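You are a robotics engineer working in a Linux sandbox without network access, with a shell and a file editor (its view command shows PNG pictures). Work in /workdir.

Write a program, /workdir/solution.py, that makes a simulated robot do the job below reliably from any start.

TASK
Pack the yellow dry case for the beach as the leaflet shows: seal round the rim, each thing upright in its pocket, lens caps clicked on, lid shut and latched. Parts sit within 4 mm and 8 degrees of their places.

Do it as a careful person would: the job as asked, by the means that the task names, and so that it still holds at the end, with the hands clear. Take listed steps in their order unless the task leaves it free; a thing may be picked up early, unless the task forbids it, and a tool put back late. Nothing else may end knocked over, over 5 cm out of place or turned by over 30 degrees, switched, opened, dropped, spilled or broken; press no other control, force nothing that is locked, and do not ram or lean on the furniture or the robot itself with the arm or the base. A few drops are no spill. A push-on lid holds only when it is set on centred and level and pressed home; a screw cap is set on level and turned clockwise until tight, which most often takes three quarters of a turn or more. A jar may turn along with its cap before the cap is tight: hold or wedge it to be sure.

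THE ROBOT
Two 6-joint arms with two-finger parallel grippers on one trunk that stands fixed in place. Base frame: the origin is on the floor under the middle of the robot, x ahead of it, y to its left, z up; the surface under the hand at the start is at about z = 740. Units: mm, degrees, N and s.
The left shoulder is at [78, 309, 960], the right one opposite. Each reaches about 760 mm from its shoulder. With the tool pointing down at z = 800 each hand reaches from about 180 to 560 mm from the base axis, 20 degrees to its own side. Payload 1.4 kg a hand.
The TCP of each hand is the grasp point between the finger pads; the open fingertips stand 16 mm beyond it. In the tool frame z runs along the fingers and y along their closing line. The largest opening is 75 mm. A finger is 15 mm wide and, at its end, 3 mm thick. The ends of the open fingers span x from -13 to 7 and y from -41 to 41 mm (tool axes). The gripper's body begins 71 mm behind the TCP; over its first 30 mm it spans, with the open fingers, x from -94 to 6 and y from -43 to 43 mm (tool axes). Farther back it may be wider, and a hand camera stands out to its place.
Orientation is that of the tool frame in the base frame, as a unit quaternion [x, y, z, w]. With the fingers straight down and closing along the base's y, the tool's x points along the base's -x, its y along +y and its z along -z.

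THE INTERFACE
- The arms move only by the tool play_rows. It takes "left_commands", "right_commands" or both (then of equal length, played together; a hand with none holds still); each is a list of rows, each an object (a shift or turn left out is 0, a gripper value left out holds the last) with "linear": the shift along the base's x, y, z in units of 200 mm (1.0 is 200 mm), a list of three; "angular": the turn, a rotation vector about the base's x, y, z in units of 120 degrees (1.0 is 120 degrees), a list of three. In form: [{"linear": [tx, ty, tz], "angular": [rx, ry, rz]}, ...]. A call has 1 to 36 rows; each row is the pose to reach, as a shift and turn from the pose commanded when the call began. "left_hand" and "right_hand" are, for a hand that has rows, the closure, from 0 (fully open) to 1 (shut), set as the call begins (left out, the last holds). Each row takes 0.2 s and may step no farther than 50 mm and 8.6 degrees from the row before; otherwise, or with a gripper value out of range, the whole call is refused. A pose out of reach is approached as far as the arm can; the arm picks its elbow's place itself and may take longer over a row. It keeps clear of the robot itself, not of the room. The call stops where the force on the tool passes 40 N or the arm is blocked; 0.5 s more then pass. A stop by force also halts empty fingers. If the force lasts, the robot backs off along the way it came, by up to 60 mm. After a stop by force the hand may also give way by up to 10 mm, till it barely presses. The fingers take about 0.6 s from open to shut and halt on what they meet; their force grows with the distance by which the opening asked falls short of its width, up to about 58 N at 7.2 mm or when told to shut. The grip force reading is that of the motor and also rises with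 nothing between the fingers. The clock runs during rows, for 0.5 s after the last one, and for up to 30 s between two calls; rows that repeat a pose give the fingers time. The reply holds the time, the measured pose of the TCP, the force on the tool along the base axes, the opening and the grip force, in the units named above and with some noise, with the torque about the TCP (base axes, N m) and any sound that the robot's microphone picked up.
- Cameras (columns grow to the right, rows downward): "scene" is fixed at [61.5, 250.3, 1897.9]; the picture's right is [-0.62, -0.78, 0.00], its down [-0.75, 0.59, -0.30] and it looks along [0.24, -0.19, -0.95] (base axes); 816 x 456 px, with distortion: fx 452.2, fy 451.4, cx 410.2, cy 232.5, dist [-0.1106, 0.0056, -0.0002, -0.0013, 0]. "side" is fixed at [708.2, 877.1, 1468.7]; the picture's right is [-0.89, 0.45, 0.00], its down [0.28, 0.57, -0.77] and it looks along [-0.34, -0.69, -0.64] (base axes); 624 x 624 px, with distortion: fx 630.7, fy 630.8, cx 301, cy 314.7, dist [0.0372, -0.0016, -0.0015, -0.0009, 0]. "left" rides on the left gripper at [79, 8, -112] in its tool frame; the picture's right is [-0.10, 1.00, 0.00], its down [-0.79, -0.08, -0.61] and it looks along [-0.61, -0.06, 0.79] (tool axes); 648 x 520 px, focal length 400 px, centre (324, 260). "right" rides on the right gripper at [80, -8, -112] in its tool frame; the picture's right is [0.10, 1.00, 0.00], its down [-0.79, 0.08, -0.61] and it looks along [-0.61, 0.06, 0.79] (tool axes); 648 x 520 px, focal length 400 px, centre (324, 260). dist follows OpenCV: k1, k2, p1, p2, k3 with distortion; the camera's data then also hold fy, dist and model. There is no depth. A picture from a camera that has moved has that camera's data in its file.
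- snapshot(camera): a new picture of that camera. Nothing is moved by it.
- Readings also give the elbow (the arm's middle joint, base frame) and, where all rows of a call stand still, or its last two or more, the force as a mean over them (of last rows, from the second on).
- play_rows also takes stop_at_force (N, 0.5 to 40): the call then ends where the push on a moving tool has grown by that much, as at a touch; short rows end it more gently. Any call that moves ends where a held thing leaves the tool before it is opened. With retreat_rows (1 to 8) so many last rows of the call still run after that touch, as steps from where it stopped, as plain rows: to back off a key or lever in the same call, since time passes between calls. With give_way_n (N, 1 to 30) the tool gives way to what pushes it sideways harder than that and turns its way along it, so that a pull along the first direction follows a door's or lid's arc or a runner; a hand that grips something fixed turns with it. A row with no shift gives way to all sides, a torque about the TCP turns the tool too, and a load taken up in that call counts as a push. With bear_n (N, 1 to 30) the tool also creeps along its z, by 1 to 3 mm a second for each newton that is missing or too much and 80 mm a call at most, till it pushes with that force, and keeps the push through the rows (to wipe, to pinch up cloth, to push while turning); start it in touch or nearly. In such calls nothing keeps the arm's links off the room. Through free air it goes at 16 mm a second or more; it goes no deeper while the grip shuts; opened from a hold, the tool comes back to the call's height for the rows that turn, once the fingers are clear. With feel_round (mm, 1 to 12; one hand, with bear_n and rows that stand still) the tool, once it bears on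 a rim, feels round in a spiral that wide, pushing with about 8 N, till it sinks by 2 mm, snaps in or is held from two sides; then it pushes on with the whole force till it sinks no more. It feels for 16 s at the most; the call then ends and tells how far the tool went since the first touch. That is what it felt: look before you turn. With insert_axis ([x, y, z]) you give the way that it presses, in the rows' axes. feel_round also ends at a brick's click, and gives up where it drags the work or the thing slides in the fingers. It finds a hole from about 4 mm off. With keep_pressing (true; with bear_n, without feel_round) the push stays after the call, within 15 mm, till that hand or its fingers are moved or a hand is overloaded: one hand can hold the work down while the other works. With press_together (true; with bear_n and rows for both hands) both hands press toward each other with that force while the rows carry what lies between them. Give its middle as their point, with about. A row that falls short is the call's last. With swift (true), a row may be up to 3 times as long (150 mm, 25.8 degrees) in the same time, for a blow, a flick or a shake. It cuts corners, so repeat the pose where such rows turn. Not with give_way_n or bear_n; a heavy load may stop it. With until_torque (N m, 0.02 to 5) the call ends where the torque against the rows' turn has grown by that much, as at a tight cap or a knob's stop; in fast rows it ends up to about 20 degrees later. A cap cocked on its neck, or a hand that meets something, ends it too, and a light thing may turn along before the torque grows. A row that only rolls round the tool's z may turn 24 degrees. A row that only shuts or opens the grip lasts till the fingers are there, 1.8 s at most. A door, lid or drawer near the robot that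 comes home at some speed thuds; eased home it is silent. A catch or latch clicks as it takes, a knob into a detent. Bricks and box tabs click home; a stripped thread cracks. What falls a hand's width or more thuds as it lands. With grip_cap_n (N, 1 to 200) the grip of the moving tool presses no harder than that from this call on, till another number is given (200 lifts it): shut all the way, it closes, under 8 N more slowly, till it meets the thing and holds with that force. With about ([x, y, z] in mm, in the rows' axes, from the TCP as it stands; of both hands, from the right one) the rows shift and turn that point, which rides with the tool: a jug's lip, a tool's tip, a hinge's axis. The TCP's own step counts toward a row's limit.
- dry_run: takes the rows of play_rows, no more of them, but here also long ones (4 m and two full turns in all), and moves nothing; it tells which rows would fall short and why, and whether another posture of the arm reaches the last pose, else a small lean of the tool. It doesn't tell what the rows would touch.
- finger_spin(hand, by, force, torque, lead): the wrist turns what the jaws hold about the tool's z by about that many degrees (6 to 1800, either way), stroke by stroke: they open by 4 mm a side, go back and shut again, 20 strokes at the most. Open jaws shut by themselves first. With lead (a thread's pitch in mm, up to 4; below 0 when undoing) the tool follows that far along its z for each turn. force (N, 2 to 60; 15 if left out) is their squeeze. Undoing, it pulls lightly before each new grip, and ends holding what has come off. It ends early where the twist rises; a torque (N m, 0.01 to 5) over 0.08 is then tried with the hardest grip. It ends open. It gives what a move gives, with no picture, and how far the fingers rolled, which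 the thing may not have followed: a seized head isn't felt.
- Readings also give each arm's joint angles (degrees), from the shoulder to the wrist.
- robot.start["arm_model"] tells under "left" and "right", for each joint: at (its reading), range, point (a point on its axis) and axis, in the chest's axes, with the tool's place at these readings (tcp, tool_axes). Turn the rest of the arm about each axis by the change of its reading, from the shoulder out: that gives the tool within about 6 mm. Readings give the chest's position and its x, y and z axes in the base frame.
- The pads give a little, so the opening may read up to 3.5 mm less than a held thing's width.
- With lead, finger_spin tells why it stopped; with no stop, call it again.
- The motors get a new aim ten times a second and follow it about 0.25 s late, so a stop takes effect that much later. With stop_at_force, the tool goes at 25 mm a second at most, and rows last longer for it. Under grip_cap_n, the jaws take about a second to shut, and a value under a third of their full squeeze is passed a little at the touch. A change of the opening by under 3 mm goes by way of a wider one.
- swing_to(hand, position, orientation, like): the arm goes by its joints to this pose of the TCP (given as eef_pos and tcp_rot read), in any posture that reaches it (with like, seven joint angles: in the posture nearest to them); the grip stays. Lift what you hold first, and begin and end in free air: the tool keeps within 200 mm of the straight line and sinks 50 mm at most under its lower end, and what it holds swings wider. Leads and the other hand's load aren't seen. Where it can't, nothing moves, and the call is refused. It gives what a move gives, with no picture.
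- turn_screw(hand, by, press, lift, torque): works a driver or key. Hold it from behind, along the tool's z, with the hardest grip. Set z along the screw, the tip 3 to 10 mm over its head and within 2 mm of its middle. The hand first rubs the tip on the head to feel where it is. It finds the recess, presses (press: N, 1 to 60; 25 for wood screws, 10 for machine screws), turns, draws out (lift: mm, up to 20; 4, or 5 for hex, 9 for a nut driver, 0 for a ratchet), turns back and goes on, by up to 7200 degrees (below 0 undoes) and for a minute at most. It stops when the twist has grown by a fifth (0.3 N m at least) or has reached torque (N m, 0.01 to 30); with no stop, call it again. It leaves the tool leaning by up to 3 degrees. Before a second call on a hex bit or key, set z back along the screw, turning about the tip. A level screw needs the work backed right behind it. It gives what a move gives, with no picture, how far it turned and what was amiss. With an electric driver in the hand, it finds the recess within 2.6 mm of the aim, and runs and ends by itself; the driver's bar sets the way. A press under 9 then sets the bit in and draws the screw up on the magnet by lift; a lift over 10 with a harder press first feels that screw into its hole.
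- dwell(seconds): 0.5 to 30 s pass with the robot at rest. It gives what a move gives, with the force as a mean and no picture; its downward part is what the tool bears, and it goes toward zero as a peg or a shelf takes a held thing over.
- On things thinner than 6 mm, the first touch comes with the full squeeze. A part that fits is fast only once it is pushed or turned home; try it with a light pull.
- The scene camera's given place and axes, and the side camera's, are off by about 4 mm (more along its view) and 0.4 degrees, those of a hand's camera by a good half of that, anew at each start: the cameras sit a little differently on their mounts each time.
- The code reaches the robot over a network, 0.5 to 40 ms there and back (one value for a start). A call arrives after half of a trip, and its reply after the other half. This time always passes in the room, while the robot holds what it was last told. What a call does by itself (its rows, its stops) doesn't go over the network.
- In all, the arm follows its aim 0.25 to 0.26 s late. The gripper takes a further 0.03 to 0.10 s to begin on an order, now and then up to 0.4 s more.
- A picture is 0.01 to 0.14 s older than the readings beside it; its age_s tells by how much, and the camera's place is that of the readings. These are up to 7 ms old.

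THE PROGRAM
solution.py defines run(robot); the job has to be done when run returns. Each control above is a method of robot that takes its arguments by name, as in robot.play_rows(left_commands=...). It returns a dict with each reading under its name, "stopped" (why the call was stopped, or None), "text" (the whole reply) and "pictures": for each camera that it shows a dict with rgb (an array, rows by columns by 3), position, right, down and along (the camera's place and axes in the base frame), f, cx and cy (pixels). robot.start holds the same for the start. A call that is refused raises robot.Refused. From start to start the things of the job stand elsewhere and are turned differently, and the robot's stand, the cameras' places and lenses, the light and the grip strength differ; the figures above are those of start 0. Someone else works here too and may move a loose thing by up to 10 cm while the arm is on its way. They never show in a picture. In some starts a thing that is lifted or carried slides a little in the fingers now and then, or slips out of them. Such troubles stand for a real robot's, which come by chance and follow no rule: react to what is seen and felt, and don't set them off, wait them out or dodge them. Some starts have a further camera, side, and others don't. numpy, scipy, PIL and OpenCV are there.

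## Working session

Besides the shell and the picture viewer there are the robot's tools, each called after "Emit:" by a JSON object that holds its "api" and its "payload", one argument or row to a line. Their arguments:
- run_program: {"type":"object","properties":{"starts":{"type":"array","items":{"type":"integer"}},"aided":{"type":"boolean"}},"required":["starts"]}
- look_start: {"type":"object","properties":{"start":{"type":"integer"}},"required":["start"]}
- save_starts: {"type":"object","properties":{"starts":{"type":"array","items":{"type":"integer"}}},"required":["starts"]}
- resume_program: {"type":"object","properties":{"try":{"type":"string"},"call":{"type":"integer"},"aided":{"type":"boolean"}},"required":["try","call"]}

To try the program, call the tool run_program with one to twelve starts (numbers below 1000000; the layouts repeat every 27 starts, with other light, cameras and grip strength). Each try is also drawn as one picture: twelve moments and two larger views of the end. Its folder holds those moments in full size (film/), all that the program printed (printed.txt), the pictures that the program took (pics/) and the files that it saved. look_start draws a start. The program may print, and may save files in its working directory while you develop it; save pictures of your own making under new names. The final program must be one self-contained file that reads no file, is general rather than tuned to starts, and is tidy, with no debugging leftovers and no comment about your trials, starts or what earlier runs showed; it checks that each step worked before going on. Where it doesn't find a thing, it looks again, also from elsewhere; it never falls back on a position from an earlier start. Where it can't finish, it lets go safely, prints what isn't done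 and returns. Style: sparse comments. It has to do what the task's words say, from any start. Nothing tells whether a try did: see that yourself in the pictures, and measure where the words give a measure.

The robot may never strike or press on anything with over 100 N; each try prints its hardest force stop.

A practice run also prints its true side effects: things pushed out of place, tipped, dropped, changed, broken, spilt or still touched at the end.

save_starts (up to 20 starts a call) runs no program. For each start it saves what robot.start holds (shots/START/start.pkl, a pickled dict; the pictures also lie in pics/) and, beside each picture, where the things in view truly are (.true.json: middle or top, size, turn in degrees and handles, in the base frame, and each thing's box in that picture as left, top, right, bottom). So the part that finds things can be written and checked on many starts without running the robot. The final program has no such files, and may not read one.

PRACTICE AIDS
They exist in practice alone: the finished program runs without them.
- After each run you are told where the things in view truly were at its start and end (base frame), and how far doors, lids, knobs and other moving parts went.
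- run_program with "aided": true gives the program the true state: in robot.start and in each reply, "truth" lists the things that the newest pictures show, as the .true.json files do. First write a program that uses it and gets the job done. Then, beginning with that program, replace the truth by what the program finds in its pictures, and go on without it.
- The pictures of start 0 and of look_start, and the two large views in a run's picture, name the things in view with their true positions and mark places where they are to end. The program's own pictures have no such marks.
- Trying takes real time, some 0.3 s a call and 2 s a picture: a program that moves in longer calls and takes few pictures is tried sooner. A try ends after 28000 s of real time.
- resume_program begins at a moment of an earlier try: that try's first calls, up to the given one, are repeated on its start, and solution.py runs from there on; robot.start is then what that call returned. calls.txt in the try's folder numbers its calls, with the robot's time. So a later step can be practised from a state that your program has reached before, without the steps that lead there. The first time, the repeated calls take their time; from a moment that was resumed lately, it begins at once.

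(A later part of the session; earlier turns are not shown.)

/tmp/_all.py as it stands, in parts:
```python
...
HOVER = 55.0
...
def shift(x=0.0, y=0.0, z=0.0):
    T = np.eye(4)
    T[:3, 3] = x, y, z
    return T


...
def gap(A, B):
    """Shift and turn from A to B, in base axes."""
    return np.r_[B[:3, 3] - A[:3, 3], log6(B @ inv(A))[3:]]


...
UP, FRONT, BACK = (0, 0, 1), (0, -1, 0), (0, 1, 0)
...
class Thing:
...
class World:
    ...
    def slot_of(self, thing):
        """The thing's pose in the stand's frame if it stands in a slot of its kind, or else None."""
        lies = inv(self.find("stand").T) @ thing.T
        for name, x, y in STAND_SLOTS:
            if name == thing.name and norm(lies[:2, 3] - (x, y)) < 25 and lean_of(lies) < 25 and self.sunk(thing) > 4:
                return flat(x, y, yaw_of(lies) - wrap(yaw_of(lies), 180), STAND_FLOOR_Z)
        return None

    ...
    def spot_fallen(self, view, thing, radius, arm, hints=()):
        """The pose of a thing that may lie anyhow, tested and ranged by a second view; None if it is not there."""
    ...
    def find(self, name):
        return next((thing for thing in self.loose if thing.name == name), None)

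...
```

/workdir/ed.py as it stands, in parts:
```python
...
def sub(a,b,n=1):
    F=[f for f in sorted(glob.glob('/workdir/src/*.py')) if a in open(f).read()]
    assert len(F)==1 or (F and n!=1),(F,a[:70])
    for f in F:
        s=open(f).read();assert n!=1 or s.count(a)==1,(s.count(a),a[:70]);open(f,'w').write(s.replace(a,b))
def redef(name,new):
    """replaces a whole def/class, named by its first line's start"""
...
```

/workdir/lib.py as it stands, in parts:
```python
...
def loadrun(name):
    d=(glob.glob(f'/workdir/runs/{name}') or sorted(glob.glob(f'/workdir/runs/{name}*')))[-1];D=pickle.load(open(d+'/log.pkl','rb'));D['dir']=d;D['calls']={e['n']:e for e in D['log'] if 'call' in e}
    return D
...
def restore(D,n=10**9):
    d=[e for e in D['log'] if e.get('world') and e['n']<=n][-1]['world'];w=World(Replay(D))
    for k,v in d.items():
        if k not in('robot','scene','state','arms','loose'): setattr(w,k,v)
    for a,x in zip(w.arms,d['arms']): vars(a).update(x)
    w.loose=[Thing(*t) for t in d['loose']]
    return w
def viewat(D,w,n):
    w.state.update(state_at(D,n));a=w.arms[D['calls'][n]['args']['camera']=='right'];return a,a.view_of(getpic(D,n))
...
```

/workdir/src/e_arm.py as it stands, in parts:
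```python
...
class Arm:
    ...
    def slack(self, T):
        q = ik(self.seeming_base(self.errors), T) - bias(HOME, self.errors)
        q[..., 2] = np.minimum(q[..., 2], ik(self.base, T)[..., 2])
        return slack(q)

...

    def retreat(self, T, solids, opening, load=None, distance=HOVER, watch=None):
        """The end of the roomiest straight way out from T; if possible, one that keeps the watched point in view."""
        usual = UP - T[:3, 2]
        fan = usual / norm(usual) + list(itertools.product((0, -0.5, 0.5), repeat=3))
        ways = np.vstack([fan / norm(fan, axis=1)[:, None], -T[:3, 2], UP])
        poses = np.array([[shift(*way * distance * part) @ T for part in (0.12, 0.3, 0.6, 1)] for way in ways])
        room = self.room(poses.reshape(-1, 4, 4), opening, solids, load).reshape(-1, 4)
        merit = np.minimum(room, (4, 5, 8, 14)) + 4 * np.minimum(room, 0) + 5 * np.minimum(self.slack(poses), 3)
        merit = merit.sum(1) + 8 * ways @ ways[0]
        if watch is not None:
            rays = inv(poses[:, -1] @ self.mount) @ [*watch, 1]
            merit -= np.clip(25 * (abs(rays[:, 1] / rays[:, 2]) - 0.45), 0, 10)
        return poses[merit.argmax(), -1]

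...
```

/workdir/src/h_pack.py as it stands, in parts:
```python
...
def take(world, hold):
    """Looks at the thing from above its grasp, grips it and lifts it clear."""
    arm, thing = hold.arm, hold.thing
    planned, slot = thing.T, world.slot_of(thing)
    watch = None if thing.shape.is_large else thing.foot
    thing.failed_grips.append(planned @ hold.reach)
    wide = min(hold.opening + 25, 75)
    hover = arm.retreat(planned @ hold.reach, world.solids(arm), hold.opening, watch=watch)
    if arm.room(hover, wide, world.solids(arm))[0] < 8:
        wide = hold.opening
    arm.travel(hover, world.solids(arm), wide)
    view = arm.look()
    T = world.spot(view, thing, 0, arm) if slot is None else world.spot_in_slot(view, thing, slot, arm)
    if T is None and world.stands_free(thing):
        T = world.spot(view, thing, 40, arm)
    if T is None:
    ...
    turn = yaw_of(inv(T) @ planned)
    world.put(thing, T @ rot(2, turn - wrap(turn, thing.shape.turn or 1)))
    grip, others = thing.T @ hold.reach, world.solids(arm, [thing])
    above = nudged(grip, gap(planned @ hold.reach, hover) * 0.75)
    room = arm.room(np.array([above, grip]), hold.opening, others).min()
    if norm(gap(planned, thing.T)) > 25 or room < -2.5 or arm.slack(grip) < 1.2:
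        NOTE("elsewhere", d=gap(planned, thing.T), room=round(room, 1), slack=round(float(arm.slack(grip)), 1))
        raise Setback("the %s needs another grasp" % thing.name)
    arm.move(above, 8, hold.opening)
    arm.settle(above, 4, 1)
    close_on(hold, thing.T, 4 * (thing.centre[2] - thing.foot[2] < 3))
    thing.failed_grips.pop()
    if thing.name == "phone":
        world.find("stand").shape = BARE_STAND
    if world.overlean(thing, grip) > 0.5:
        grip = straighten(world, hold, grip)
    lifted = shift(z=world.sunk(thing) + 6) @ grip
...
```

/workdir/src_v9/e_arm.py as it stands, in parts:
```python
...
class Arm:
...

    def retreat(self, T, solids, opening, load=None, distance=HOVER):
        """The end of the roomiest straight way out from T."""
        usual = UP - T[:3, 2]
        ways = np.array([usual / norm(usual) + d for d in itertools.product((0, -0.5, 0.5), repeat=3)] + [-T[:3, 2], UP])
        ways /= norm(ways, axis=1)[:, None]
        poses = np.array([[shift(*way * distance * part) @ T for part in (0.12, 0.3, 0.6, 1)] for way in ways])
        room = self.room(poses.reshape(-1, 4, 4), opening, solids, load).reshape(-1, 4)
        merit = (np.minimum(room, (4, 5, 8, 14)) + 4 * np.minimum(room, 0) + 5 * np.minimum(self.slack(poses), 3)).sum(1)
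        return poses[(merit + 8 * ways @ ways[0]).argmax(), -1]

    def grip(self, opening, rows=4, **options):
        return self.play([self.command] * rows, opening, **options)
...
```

```bash
cd /workdir && cat > /tmp/e.py <<'E'
from ed import *
redef('    def retreat','''
    def retreat(self, T, solids, opening, load=None, distance=HOVER):
        """The end of the roomiest straight way out from T."""
        usual = UP - T[:3, 2]
        fan = usual / norm(usual) + list(itertools.product((0, -0.5, 0.5), repeat=3))
        ways = np.vstack([fan / norm(fan, axis=1)[:, None], -T[:3, 2], UP])
        poses = np.array([[shift(*way * distance * part) @ T for part in (0.12, 0.3, 0.6, 1)] for way in ways])
        room = self.room(poses.reshape(-1, 4, 4), opening, solids, load).reshape(-1, 4)
        merit = np.minimum(room, (4, 5, 8, 14)) + 4 * np.minimum(room, 0) + 5 * np.minimum(self.slack(poses), 3)
        return poses[(merit.sum(1) + 8 * ways @ ways[0]).argmax(), -1]
''')
sub(''', hold.opening, watch=watch)''',''', hold.opening)''')
sub('''    watch = None if thing.shape.is_large else thing.foot
''','')
E
python3 - < /tmp/e.py; cat > /tmp/a.py <<'E'
from lib import *
import lib
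lib.NOTE=lambda tag,fit=None,**k: print(tag,k)
D=loadrun('037_start198')
w=restore(D,457);t=w.find('card');was=t.T
a,v=viewat(D,w,468)
w.look_at=lambda *a,**k: viewat(D,w,470)
T=w.spot_fallen(v,t,125,a,[was]);print(gap(was,T),w.slot_of(Thing('card',T)))
E
OMP_NUM_THREADS=1 python3 - < /tmp/a.py | head -20; sed -n 1,260p src/d_vision.py
```

```text
guess {'name': 'card', 'merits': array([156.24, 151.14, 147.9 , 144.33, 121.93])}
fallen {'name': 'card', 'merits': array([316.13, 316.91, 260.99, 264.81, 189.02]), 'at': array([ 595.7 , -136.16,  760.71]), 'up': array([-0.03,  0.16,  0.99]), 'bedded': False}
[ 1.74  0.88 -2.24  6.07 -7.84 -1.56] [[  1.  -0.   0.  40.]
 [  0.   1.   0. -25.]
 [  0.   0.   1.   6.]
 [  0.   0.   0.   1.]]


# ---------------------------------------------------------------- seeing

def nominal_mount(hand):
    s = SIGN[hand]
    T = shift(79.53, -7.8 * s, -111.87 - 0.44 * s)
    axes = [[0.0974 * s, -0.787, -0.6092], [0.9952, 0.077 * s, 0.0597 * s], [0, -0.6121, 0.7908]]
    T[:3, :3] = Rotation.from_matrix(axes).as_matrix()
    return T


def camera_pose(picture):
    T = shift(*picture["position"])
    T[:3, :3] = Rotation.from_matrix(np.array([picture[k] for k in ("right", "down", "along")]).T).as_matrix()
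    return T


TONES = np.array([[1 / 3, 1 / 3, 1 / 3], [1.6, -1.6, 0], [0, -1.6, 1.6]], np.float32)


def finger_planes(opening, grow):
    pieces = []
    for side in (-1, 1):
        for pair in zip(FINGER, FINGER[1:]):
            points = [(x, side * (opening / 2 + y), z) for z, edge, t in pair for x in (edge, 6) for y in (0, t)]
            pieces.append(ConvexHull(points).equations - [0, 0, 0, grow])
    return pieces + [ConvexHull(block(52, 26 + opening / 2, -75, -52, at=(-44, 0))).equations,
                     ConvexHull(block(52, 45, -120, -62, at=(-44, 0))).equations]


def solid_planes(solid, grow=2.0):
    a = np.arange(0, 360, 30 if solid.is_round else 90) * RAD
    normals = np.vstack([np.c_[np.cos(a), np.sin(a), 0 * a], [(0, 0, 1), (0, 0, -1)]])
    reach = norm(normals * solid.half, axis=1) + grow
    return np.c_[normals, -reach] @ inv(solid.T)


def hidden(points, eye, bodies):
    """Which points lie behind one of the convex bodies, each given by its planes."""
    out = np.zeros(len(points), bool)
    for planes in bodies:
        rate = planes[:, :3] @ (points - eye).T
        t = -(planes @ np.r_[eye, 1])[:, None] / np.where(abs(rate) < 1e-9, 1e-9, rate)
        out |= np.where(rate < -1e-9, t, 0).max(0) < np.where(rate < -1e-9, 1, np.minimum(t, 1)).min(0)
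    return out


class View:
    """A picture, balanced on the table's grey, with the camera's pose as best known."""

    def __init__(self, picture, T, mount=None, opening=0.0):
        self.picture, self.T, self.mount = picture, T, mount
        rgb = picture["rgb"].astype(np.float32)
        self.size = np.array(rgb.shape[1::-1])
        self.fingers = [] if mount is None else [planes @ mount for planes in finger_planes(opening, 1.5)]
        self.image = rgb / self.grey(rgb, opening)
        self.tones = self.image @ TONES.T - np.float32([1, 0, 0])
        self.slopes = {}

    def grey(self, rgb, opening):
        if self.mount is None:
            x, y = np.mgrid[330:660:10, -300:600:10].reshape(2, -1)
            seed = pixels = self.sample(rgb, self.project(np.c_[x, y, TABLE_Z + 0 * x]))
        else:
            spots = [(6, s * (opening / 2 + 4), z) for s in (-1, 1) for z in range(-45, -15)]
            seed = self.sample(rgb, self.project(apply(self.T @ inv(self.mount), spots)))
            pixels = rgb[:260:4, ::4].reshape(-1, 3)
        grey = np.median(seed, 0) + 1
        for width in (0.12, 0.07, 0.05):
            tint = np.log((pixels + 1) / grey)
            off = abs(tint - tint.mean(1)[:, None]).max(1)
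            neutral = pixels[off <= max(width, np.percentile(off, 10))]
            level = neutral.sum(1)
            grey = np.median(neutral[level >= np.percentile(level, 35)], 0) + 1
        return grey

    @staticmethod
    def sample(image, uv, method=cv2.INTER_LINEAR):
        grid = uv.astype(np.float32).reshape(len(uv), -1, 2)
        out = cv2.remap(image, grid, None, method, borderMode=cv2.BORDER_REPLICATE)
        return out.reshape(uv.shape[:-1] + image.shape[2:])

    @property
    def eye(self):
        return self.T[:3, 3]

    def project(self, points):
        p = self.picture
        P = (np.asarray(points, float) - self.eye) @ self.T[:3, :3]
        depth = np.maximum(P[..., 2], 5)
        x, y = P[..., 0] / depth, P[..., 1] / depth
        if "dist" in p:
            k1, k2, p1, p2, k3 = p["dist"]
            r = np.minimum(x * x + y * y, 2.5)
            d = 1 + r * (k1 + r * (k2 + r * k3))
            x, y = x * d + 2 * p1 * x * y + p2 * (r + 2 * x * x), y * d + p1 * (r + 2 * y * y) + 2 * p2 * x * y
        return np.stack([x * p["f"] + p["cx"], y * p.get("fy", p["f"]) + p["cy"]], -1) - 0.5

    def sees(self, points, solids=()):
        uv = self.project(points)
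        seen = ((uv > 4) & (uv < self.size - 5)).all(1)
        back = inv(self.T)
        bodies = [planes @ back for planes in self.fingers] + [solid_planes(s) for s in solids]
        seen[seen] = ~hidden(points[seen], self.eye, bodies)
        return seen

    def slope(self, blur):
        if blur not in self.slopes:
            soft = cv2.GaussianBlur(self.tones, (0, 0), blur)
            self.slopes[blur] = [cv2.Sobel(soft, -1, *order, scale=0.31 * blur) for order in ((1, 0), (0, 1))]
        return self.slopes[blur]


def table_front(view, solids):
    """An x just short of where the floor's colour gives way to the table's grey."""
    x, y = np.mgrid[140:480:5, -420:760:10]
    points = np.dstack([x, y, TABLE_Z + 0 * x]).reshape(-1, 3)
    tones = View.sample(cv2.blur(view.tones, (3, 3)), view.project(points))
    seen, warmth = view.sees(points, solids), (tones[:, 1] - tones[:, 2]) / (1.01 + tones[:, 0])
    usual = np.median(np.r_[0, warmth[seen & (points[:, 0] > 390)]])
    votes = np.where((abs(warmth - usual) < 0.16) & (abs(tones[:, 0]) < 0.45), 1, -1) * seen
    return x[np.cumsum(votes.reshape(x.shape).sum(1) + 10).argmin(), 0] - 15


def facing_parts(shape, T, eye):
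    local_eye, sheen = apply(inv(T), eye), shape.sheen * (1 - T[2, 2] ** 2)
    return [(apply(T, points), colour + sheen * (k == 0)) for k, (points, colour, side) in enumerate(shape.parts)
            if side is None or (local_eye - points[0]) @ side > 0.15 * norm(local_eye - points[0])]


def edge_field(image, faint):
    """The direction of the edge at each pixel as a doubled angle, fading out where it is faint."""
    gx, gy = (cv2.Sobel(image, -1, *order) for order in ((1, 0), (0, 1)))
    xx, yy, xy = (np.einsum("ijk,ijk->ij", a, b) for a, b in ((gx, gx), (gy, gy), (gx, gy)))
    return np.dstack([xx - yy, 2 * xy]) / (xx + yy + np.float32(faint ** 2))[..., None]


def search(view, shape, centre, radius, turns, grain, solids=(), z=TABLE_Z, ground=GREY, by_edges=False):
    """Matches the painted shape against the picture, laid flat; gives (score, pose), best first."""
    level = z + 0.8 * abs(turns[0][2, :3]) @ shape.size
    eye = view.eye

    def laid(points):
        return (eye[:2] + (points - eye)[:, :2] * ((eye[2] - level) / (eye[2] - points[:, 2:])) - centre) / grain

    drawings = [[(laid(points), colour) for points, colour in facing_parts(shape, shift(*centre, z) @ turn, eye)]
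                for turn in turns]
    every = np.vstack([points for drawing in drawings for points, _ in drawing])
    low, high = np.floor(every.min(0)).astype(int) - 5, np.ceil(every.max(0)).astype(int) + 6
    if (high - low).max() > 400:
        return []
    n = int(radius / grain) + 1
    x, y = np.meshgrid(np.arange(low[0] - n, high[0] + n), np.arange(low[1] - n, high[1] + n))
    grid = np.dstack([x * grain + centre[0], y * grain + centre[1], level + 0 * x])
    sparse = grid[::2, ::2]
    seen = view.sees(sparse.reshape(-1, 3), solids).reshape(sparse.shape[:2]).astype(np.float32)
    seen = cv2.resize(seen, x.shape[::-1], interpolation=cv2.INTER_NEAREST)
    base = TONES @ ground - [1, 0, 0]
    picture = view.sample(view.tones, view.project(grid)) - base.astype(np.float32)
    field = edge_field(cv2.GaussianBlur(picture, (0, 0), 0.7), 0.1) * seen[..., None]
    picture = cv2.GaussianBlur(picture * seen[..., None], (0, 0), 0.7)
    power, light = (picture ** 2).sum(2), picture[..., 0].copy()

    def match(a, b):
        return cv2.matchTemplate(a, b, cv2.TM_CCORR)

    scores = []
    for drawing in drawings:
        canvas = np.zeros((*(3 * (high - low))[::-1], 4), np.float32)
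        for points, colour in drawing:
            hull = cv2.convexHull(np.round(((points - low) * 3 + 1) * 8).astype(np.int32))
            cv2.fillConvexPoly(canvas, hull, [*(TONES @ (colour - ground)).tolist(), 1.0], shift=3)
        canvas = cv2.resize(canvas, tuple(high - low), interpolation=cv2.INTER_AREA)
        window = cv2.dilate((canvas[..., 3] > 0).astype(np.float32), np.ones((7, 7)))
        model = cv2.GaussianBlur(canvas[..., :3].copy(), (0, 0), 1.0)
        model[..., 0] -= model[..., 0].sum() / window.sum() * 0.7
        model *= window[..., None]
        own = (model ** 2).sum(2)
        mean = match(light, window) / window.sum()
        shown = match(seen, own)
        common = match(picture, model) - 0.7 * mean * model[..., 0].sum()
        spread = match(power, window) - 0.91 * mean ** 2 * window.sum()
        score = 2 * common / (spread + 0.75 * shown + 0.25 * own.sum())
        if by_edges:
            edges = edge_field(canvas * np.float32([1, 1, 1, 0.5]), 1.2)
            own = norm(edges, axis=2)
            score = (score + match(field, edges) / (0.75 * match(seen, own) + 0.25 * own.sum())) / 2
        scores.append(score)
    best, which = np.max(scores, 0), np.argmax(scores, 0)
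    peaks = np.argwhere((best >= cv2.dilate(best, np.ones((7, 7)))) & (best > 0.25))
    found = [(float(best[i, j]), shift(centre[0] + (j - n) * grain, centre[1] + (i - n) * grain, z) @ turns[which[i, j]])
             for i, j in peaks]
    return sorted(found, key=lambda f: -f[0])[:6]


def turns_for(shape, grain, rest=np.eye(4)):
    step = np.clip(4.5 * grain / shape.size.max() / RAD, 3, 20)
    turn = shape.turn if abs(rest[2, 2]) > 0.99 else 360
    return rot(2, np.linspace(0, turn, int(turn / step) + 1, endpoint=False)) @ rest


def sweep(view, shape, low, high, cell, turns, grain, solids):
    """Searches a rectangle of the table, cell by cell, as perspective changes the shape's look."""
    low, span = np.array(low, float), np.subtract(high, low)
    count = np.ceil(span / cell).astype(int)
    found = [f for index in np.ndindex(*count)
             for f in search(view, shape, low + (np.array(index) + 0.5) * span / count, (span / count).max() / 2 + grain,
                             turns, grain, solids)]
    kept = []
    for score, T in sorted(found, key=lambda f: -f[0]):
        if (T[:2, 3] > low).all() and (T[:2, 3] < high).all() and all(norm(T[:2, 3] - K[:2, 3]) > 22 for _, K in kept):
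            kept.append((score, T))
    return kept


# An edge sample is a row of: point, tangent, outward direction, change of colour going outward.
# A change of zero stands for any change.

def outline(view, shape, T, ground=GREY, spacing=4.0):
    """Edge samples, in the shape's frame, along the visible borders of its painted parts."""
    hulls = []
    for points, colour in facing_parts(shape, T, view.eye):
        uv = view.project(points)
        order = cv2.convexHull(uv.astype(np.float32), returnPoints=False)[:, 0]
        step = np.roll(uv[order], -1, 0) - uv[order]
        length = norm(step, axis=1) + 1e-9
        hulls.append((points[order], uv[order], step[:, ::-1] * [1, -1] / length[:, None], length, colour))
    rows = [np.zeros((0, 12))]
    for k, (points, uv, normal, length, colour) in enumerate(hulls):
        if len(points) < 3:
            continue
        # The short ends of a thin outline are sampled more densely, or they would have no say.
        spread = 2 * normal.T @ (normal * length[:, None]) / length.sum() + 0.05 * np.eye(2)
        length = length * (normal @ inv(spread) * normal).sum(1) ** 0.6 + 1e-9
        ends = np.cumsum(length)
        along = np.arange(spacing / 2, ends[-1], max(spacing, ends[-1] / 250))
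        i = np.searchsorted(ends, along)
        tangent = np.roll(points, -1, 0)[i] - points[i]
        P = points[i] + tangent * (1 - (ends[i] - along) / length[i])[:, None]
        spot = view.project(P)
        beyond, keep = np.tile(np.array(ground, float), (len(P), 1)), np.ones(len(P), bool)
        for j, (_, other, other_normal, _, other_colour) in enumerate(hulls):
            probe = spot + normal[i] * np.reshape([1.5] if j < k else [-1.5, 0.5], (-1, 1, 1))
            inside = ((probe @ other_normal.T - (other * other_normal).sum(1)) < 0).all(2).any(0)
            if j < k:
                beyond[inside] = other_colour
            elif j > k:
                keep &= ~inside
        keep &= abs(beyond - colour).max(1) > 0.01
        outward = normal[i] @ view.T[:3, :2].T
        tangent /= norm(tangent, axis=1)[:, None] + 1e-9
        rows.append(np.c_[apply(inv(T), P), tangent @ T[:3, :3], outward @ T[:3, :3], beyond - colour][keep])
    return np.vstack(rows)


def rectangle_edges(at, half, z, change, spacing=3.0, corner=1.5):
    rows = []
    for axis, side in itertools.product((0, 1), (-1, 1)):
        out, along = side * np.eye(3)[axis], np.eye(3)[1 - axis]
```

```bash
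cd /workdir && for f in src/*.py; do awk -v f=$(basename $f) 'length($0)>120 && $0!~/^ *NOTE\(/ {print f":"NR": "$0}' $f; done
```

```text
c_plan.py:133:         shifts = np.vstack([np.outer((40, 90, 150), UP), rng.uniform((-120, -120, 0), (120, 120, 70), (count // 10, 3))])
d_vision.py:192:     found = [(float(best[i, j]), shift(centre[0] + (j - n) * grain, centre[1] + (i - n) * grain, z) @ turns[which[i, j]])
d_vision.py:208:              for f in search(view, shape, low + (np.array(index) + 0.5) * span / count, (span / count).max() / 2 + grain,
e_arm.py:23:     masses = [(1.3, elbow[:3, 3]), (0.9, fore[:3, 3]), (0.4, apply(wrist, (-50, 0, 0))), (0.9, apply(tcp, (-44, 0, -115)))]
e_arm.py:24:     return np.array([sum(0.00981 * m * (p[0] - T[0, 3]) for m, p in masses[i:]) for i, T in enumerate((top, elbow, fore))])
e_arm.py:84:         return [Solid(top, (-40, -40, -60), (40, 40, 300), margin=8), Solid(elbow, (-50, -40, -45), (50, 40, 295), margin=8),
e_arm.py:168:         way = route(base, ik(base, self.true(self.command)), ik(base, T), lambda q: self.room(fk(base, q), width, solids, load))
f_world.py:9:         rims = [rectangle_edges((0, 0), half, 0, GREY, spacing, 0) for half, spacing in (((136, 93), 12), ((a, 8), 400))]
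f_world.py:120:         stands = [(thing.solids()[0], TABLE_Z + thing.shape.height, WOOD) for thing in self.loose if thing.name == "stand"]
f_world.py:148:         thing.T = shift(*thing.centre) @ exp6(np.r_[0, 0, 0, np.cross(T[:3, :3] @ up, UP) / RAD]) @ shift(*-thing.centre) @ T
f_world.py:313:         fit = Fit([shape_source(view, thing.shape, screens, ground=self.ground(Thing(thing.name, T)))], T, spread, pivot)
f_world.py:330:             found = search(view, shape, was.foot[:2], 10, [shift(*-was.foot) @ was.T], grain, screens, was.foot[2], self.ground(was))
f_world.py:375:         source, spread = shape_source(view, BARE_STAND, self.screens(arm, [stand])), np.array([3, 3, 1.5, 0.4, 0.4, 1.5])
f_world.py:376:         starts = [Fit([source], flat(*stand.T[:2, 3], yaw_of(stand.T)), spread * wide).T for wide in (1, (4, 4, 3, 1, 1, 2))]
f_world.py:383:         fits = [self.fit_thing(view, thing, T @ rot(0, lean), screens, (0.1, 0.7, 0.1, 4, 0.1, 0.5), T) for lean in (0, -10, 10)]
f_world.py:402:                       for score, T in search(view, shape, point[:2], radius, turns_for(shape, grain, rest), grain, above, z, ground, by_edges=True)
f_world.py:410:         pivot = shift(*guess.centre) @ rot(2, np.arctan2(ray[1], ray[0]) / RAD) @ rot(1, np.arccos(ray[2] / norm(ray)) / RAD)
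f_world.py:412:         fit = self.fit_thing(view, thing, T, screens, np.r_[2.3, 2.3, depth, np.full(3, min(400 / thing.shape.size[0], 6))], pivot)
f_world.py:414:         twins = [solid_planes(t.solids()[0]) for t in self.loose + self.packed() if t.name == thing.name and t is not thing]
f_world.py:425:         poses = self.guesses(view, thing, radius, screens) + [T for T in hints if norm(T[:2, 3] - thing.centre[:2]) < radius]
f_world.py:438:             (leaning, _), (lying, laid) = (self.match(second, Thing(thing.name, pose), 0, screens) for pose in (T, laid))
f_world.py:452:         return min(misfit / 20, 0.4) + 0.15 * (outside.all() and self.bedded(thing.name, T) is None) + 0.1 * (T[2, 2] < -0.5)
f_world.py:479:             if view.sees(thing.balls(thing.T)[:, :3] + UP, self.screens(arm, [thing] + self.riders(thing))).mean() > 0.8:
f_world.py:528:         weight = sum(np.exp(-norm(points - thing.centre, axis=1) / 100) for thing in self.loose) + np.full(len(points), 0.02)
f_world.py:537:         """Points to look for a thing at, each with a radius: where the scene camera suggests, and at last everywhere."""
g_grasp.py:42:             rows += [(rot(2, face) @ tipped(along, side * wall, 4.5, tilt), 6, 0, (tilt / 32) ** 2 + ((along + 30) / 45) ** 2)
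g_grasp.py:90:     stations = [poses, way_out(poses, 20, upward), way_out(poses, HOVER, upward), shift(z=rise) @ poses][:4 if leaves else 1]
g_grasp.py:192:     """What it costs each of the other hand's holds to take over; infinite where the grippers are in each other's way."""
g_grasp.py:229:     """A guess at what is still to pay after each of one hand's holds: less if the other hand can take it straight home."""
g_grasp.py:257:             queue += [(hold.cost + cost, next(order), [hold], False) for hold, cost in zip(holds, outlook(holds, givings))]
g_grasp.py:309:     return chain if chain or thing.name == "seal" else plan_passes(world, lying_holds(world, thing, arms, solids), gives)
h_pack.py:45:     """Sets a gripped thing so straight that its slot lets it go; if the arm needs that, the stand comes a little nearer."""
h_pack.py:137:     source = shape_source(view, thing.shape, world.screens(hold.arm, [thing]), view_tool(view), GREY if is_seal else None)
h_pack.py:185:             marks = [cv2.morphologyEx(image, kind, np.ones((11, 11))) for kind in (cv2.MORPH_TOPHAT, cv2.MORPH_BLACKHAT)]
h_pack.py:203:     fit = Fit([shape_source(view, thing.shape, solids[1:], ground=None)], held.T, (3.5, 3.5, 5, 0.7, 0.7, 0.7), shift(*held.centre))
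h_pack.py:360:     grasps = np.array([dipped(x, 0, 4, *turn) for x, *turn in zip(end - 11 * np.sin(tilt * RAD) * np.cos(yaw * RAD), yaw, tilt)])
h_pack.py:432:     chains = list(filter(None, (plan_holds(world, gives, world.arms, world.fixtures([gives[0].thing])) for gives in options)))
i_close.py:46:                 cost = pose_costs(arm, poses, np.full(len(tilts), self.width + 12), around, 0, 0, 5, k in (0, len(angles) - 1))
i_close.py:120:                 press_home(arm, np.cross(lever, self.world.case[:3, 0]) / 78 + (0, 0, 0.2), clicks, 42, 9 + 2 * len(self.tried))
```

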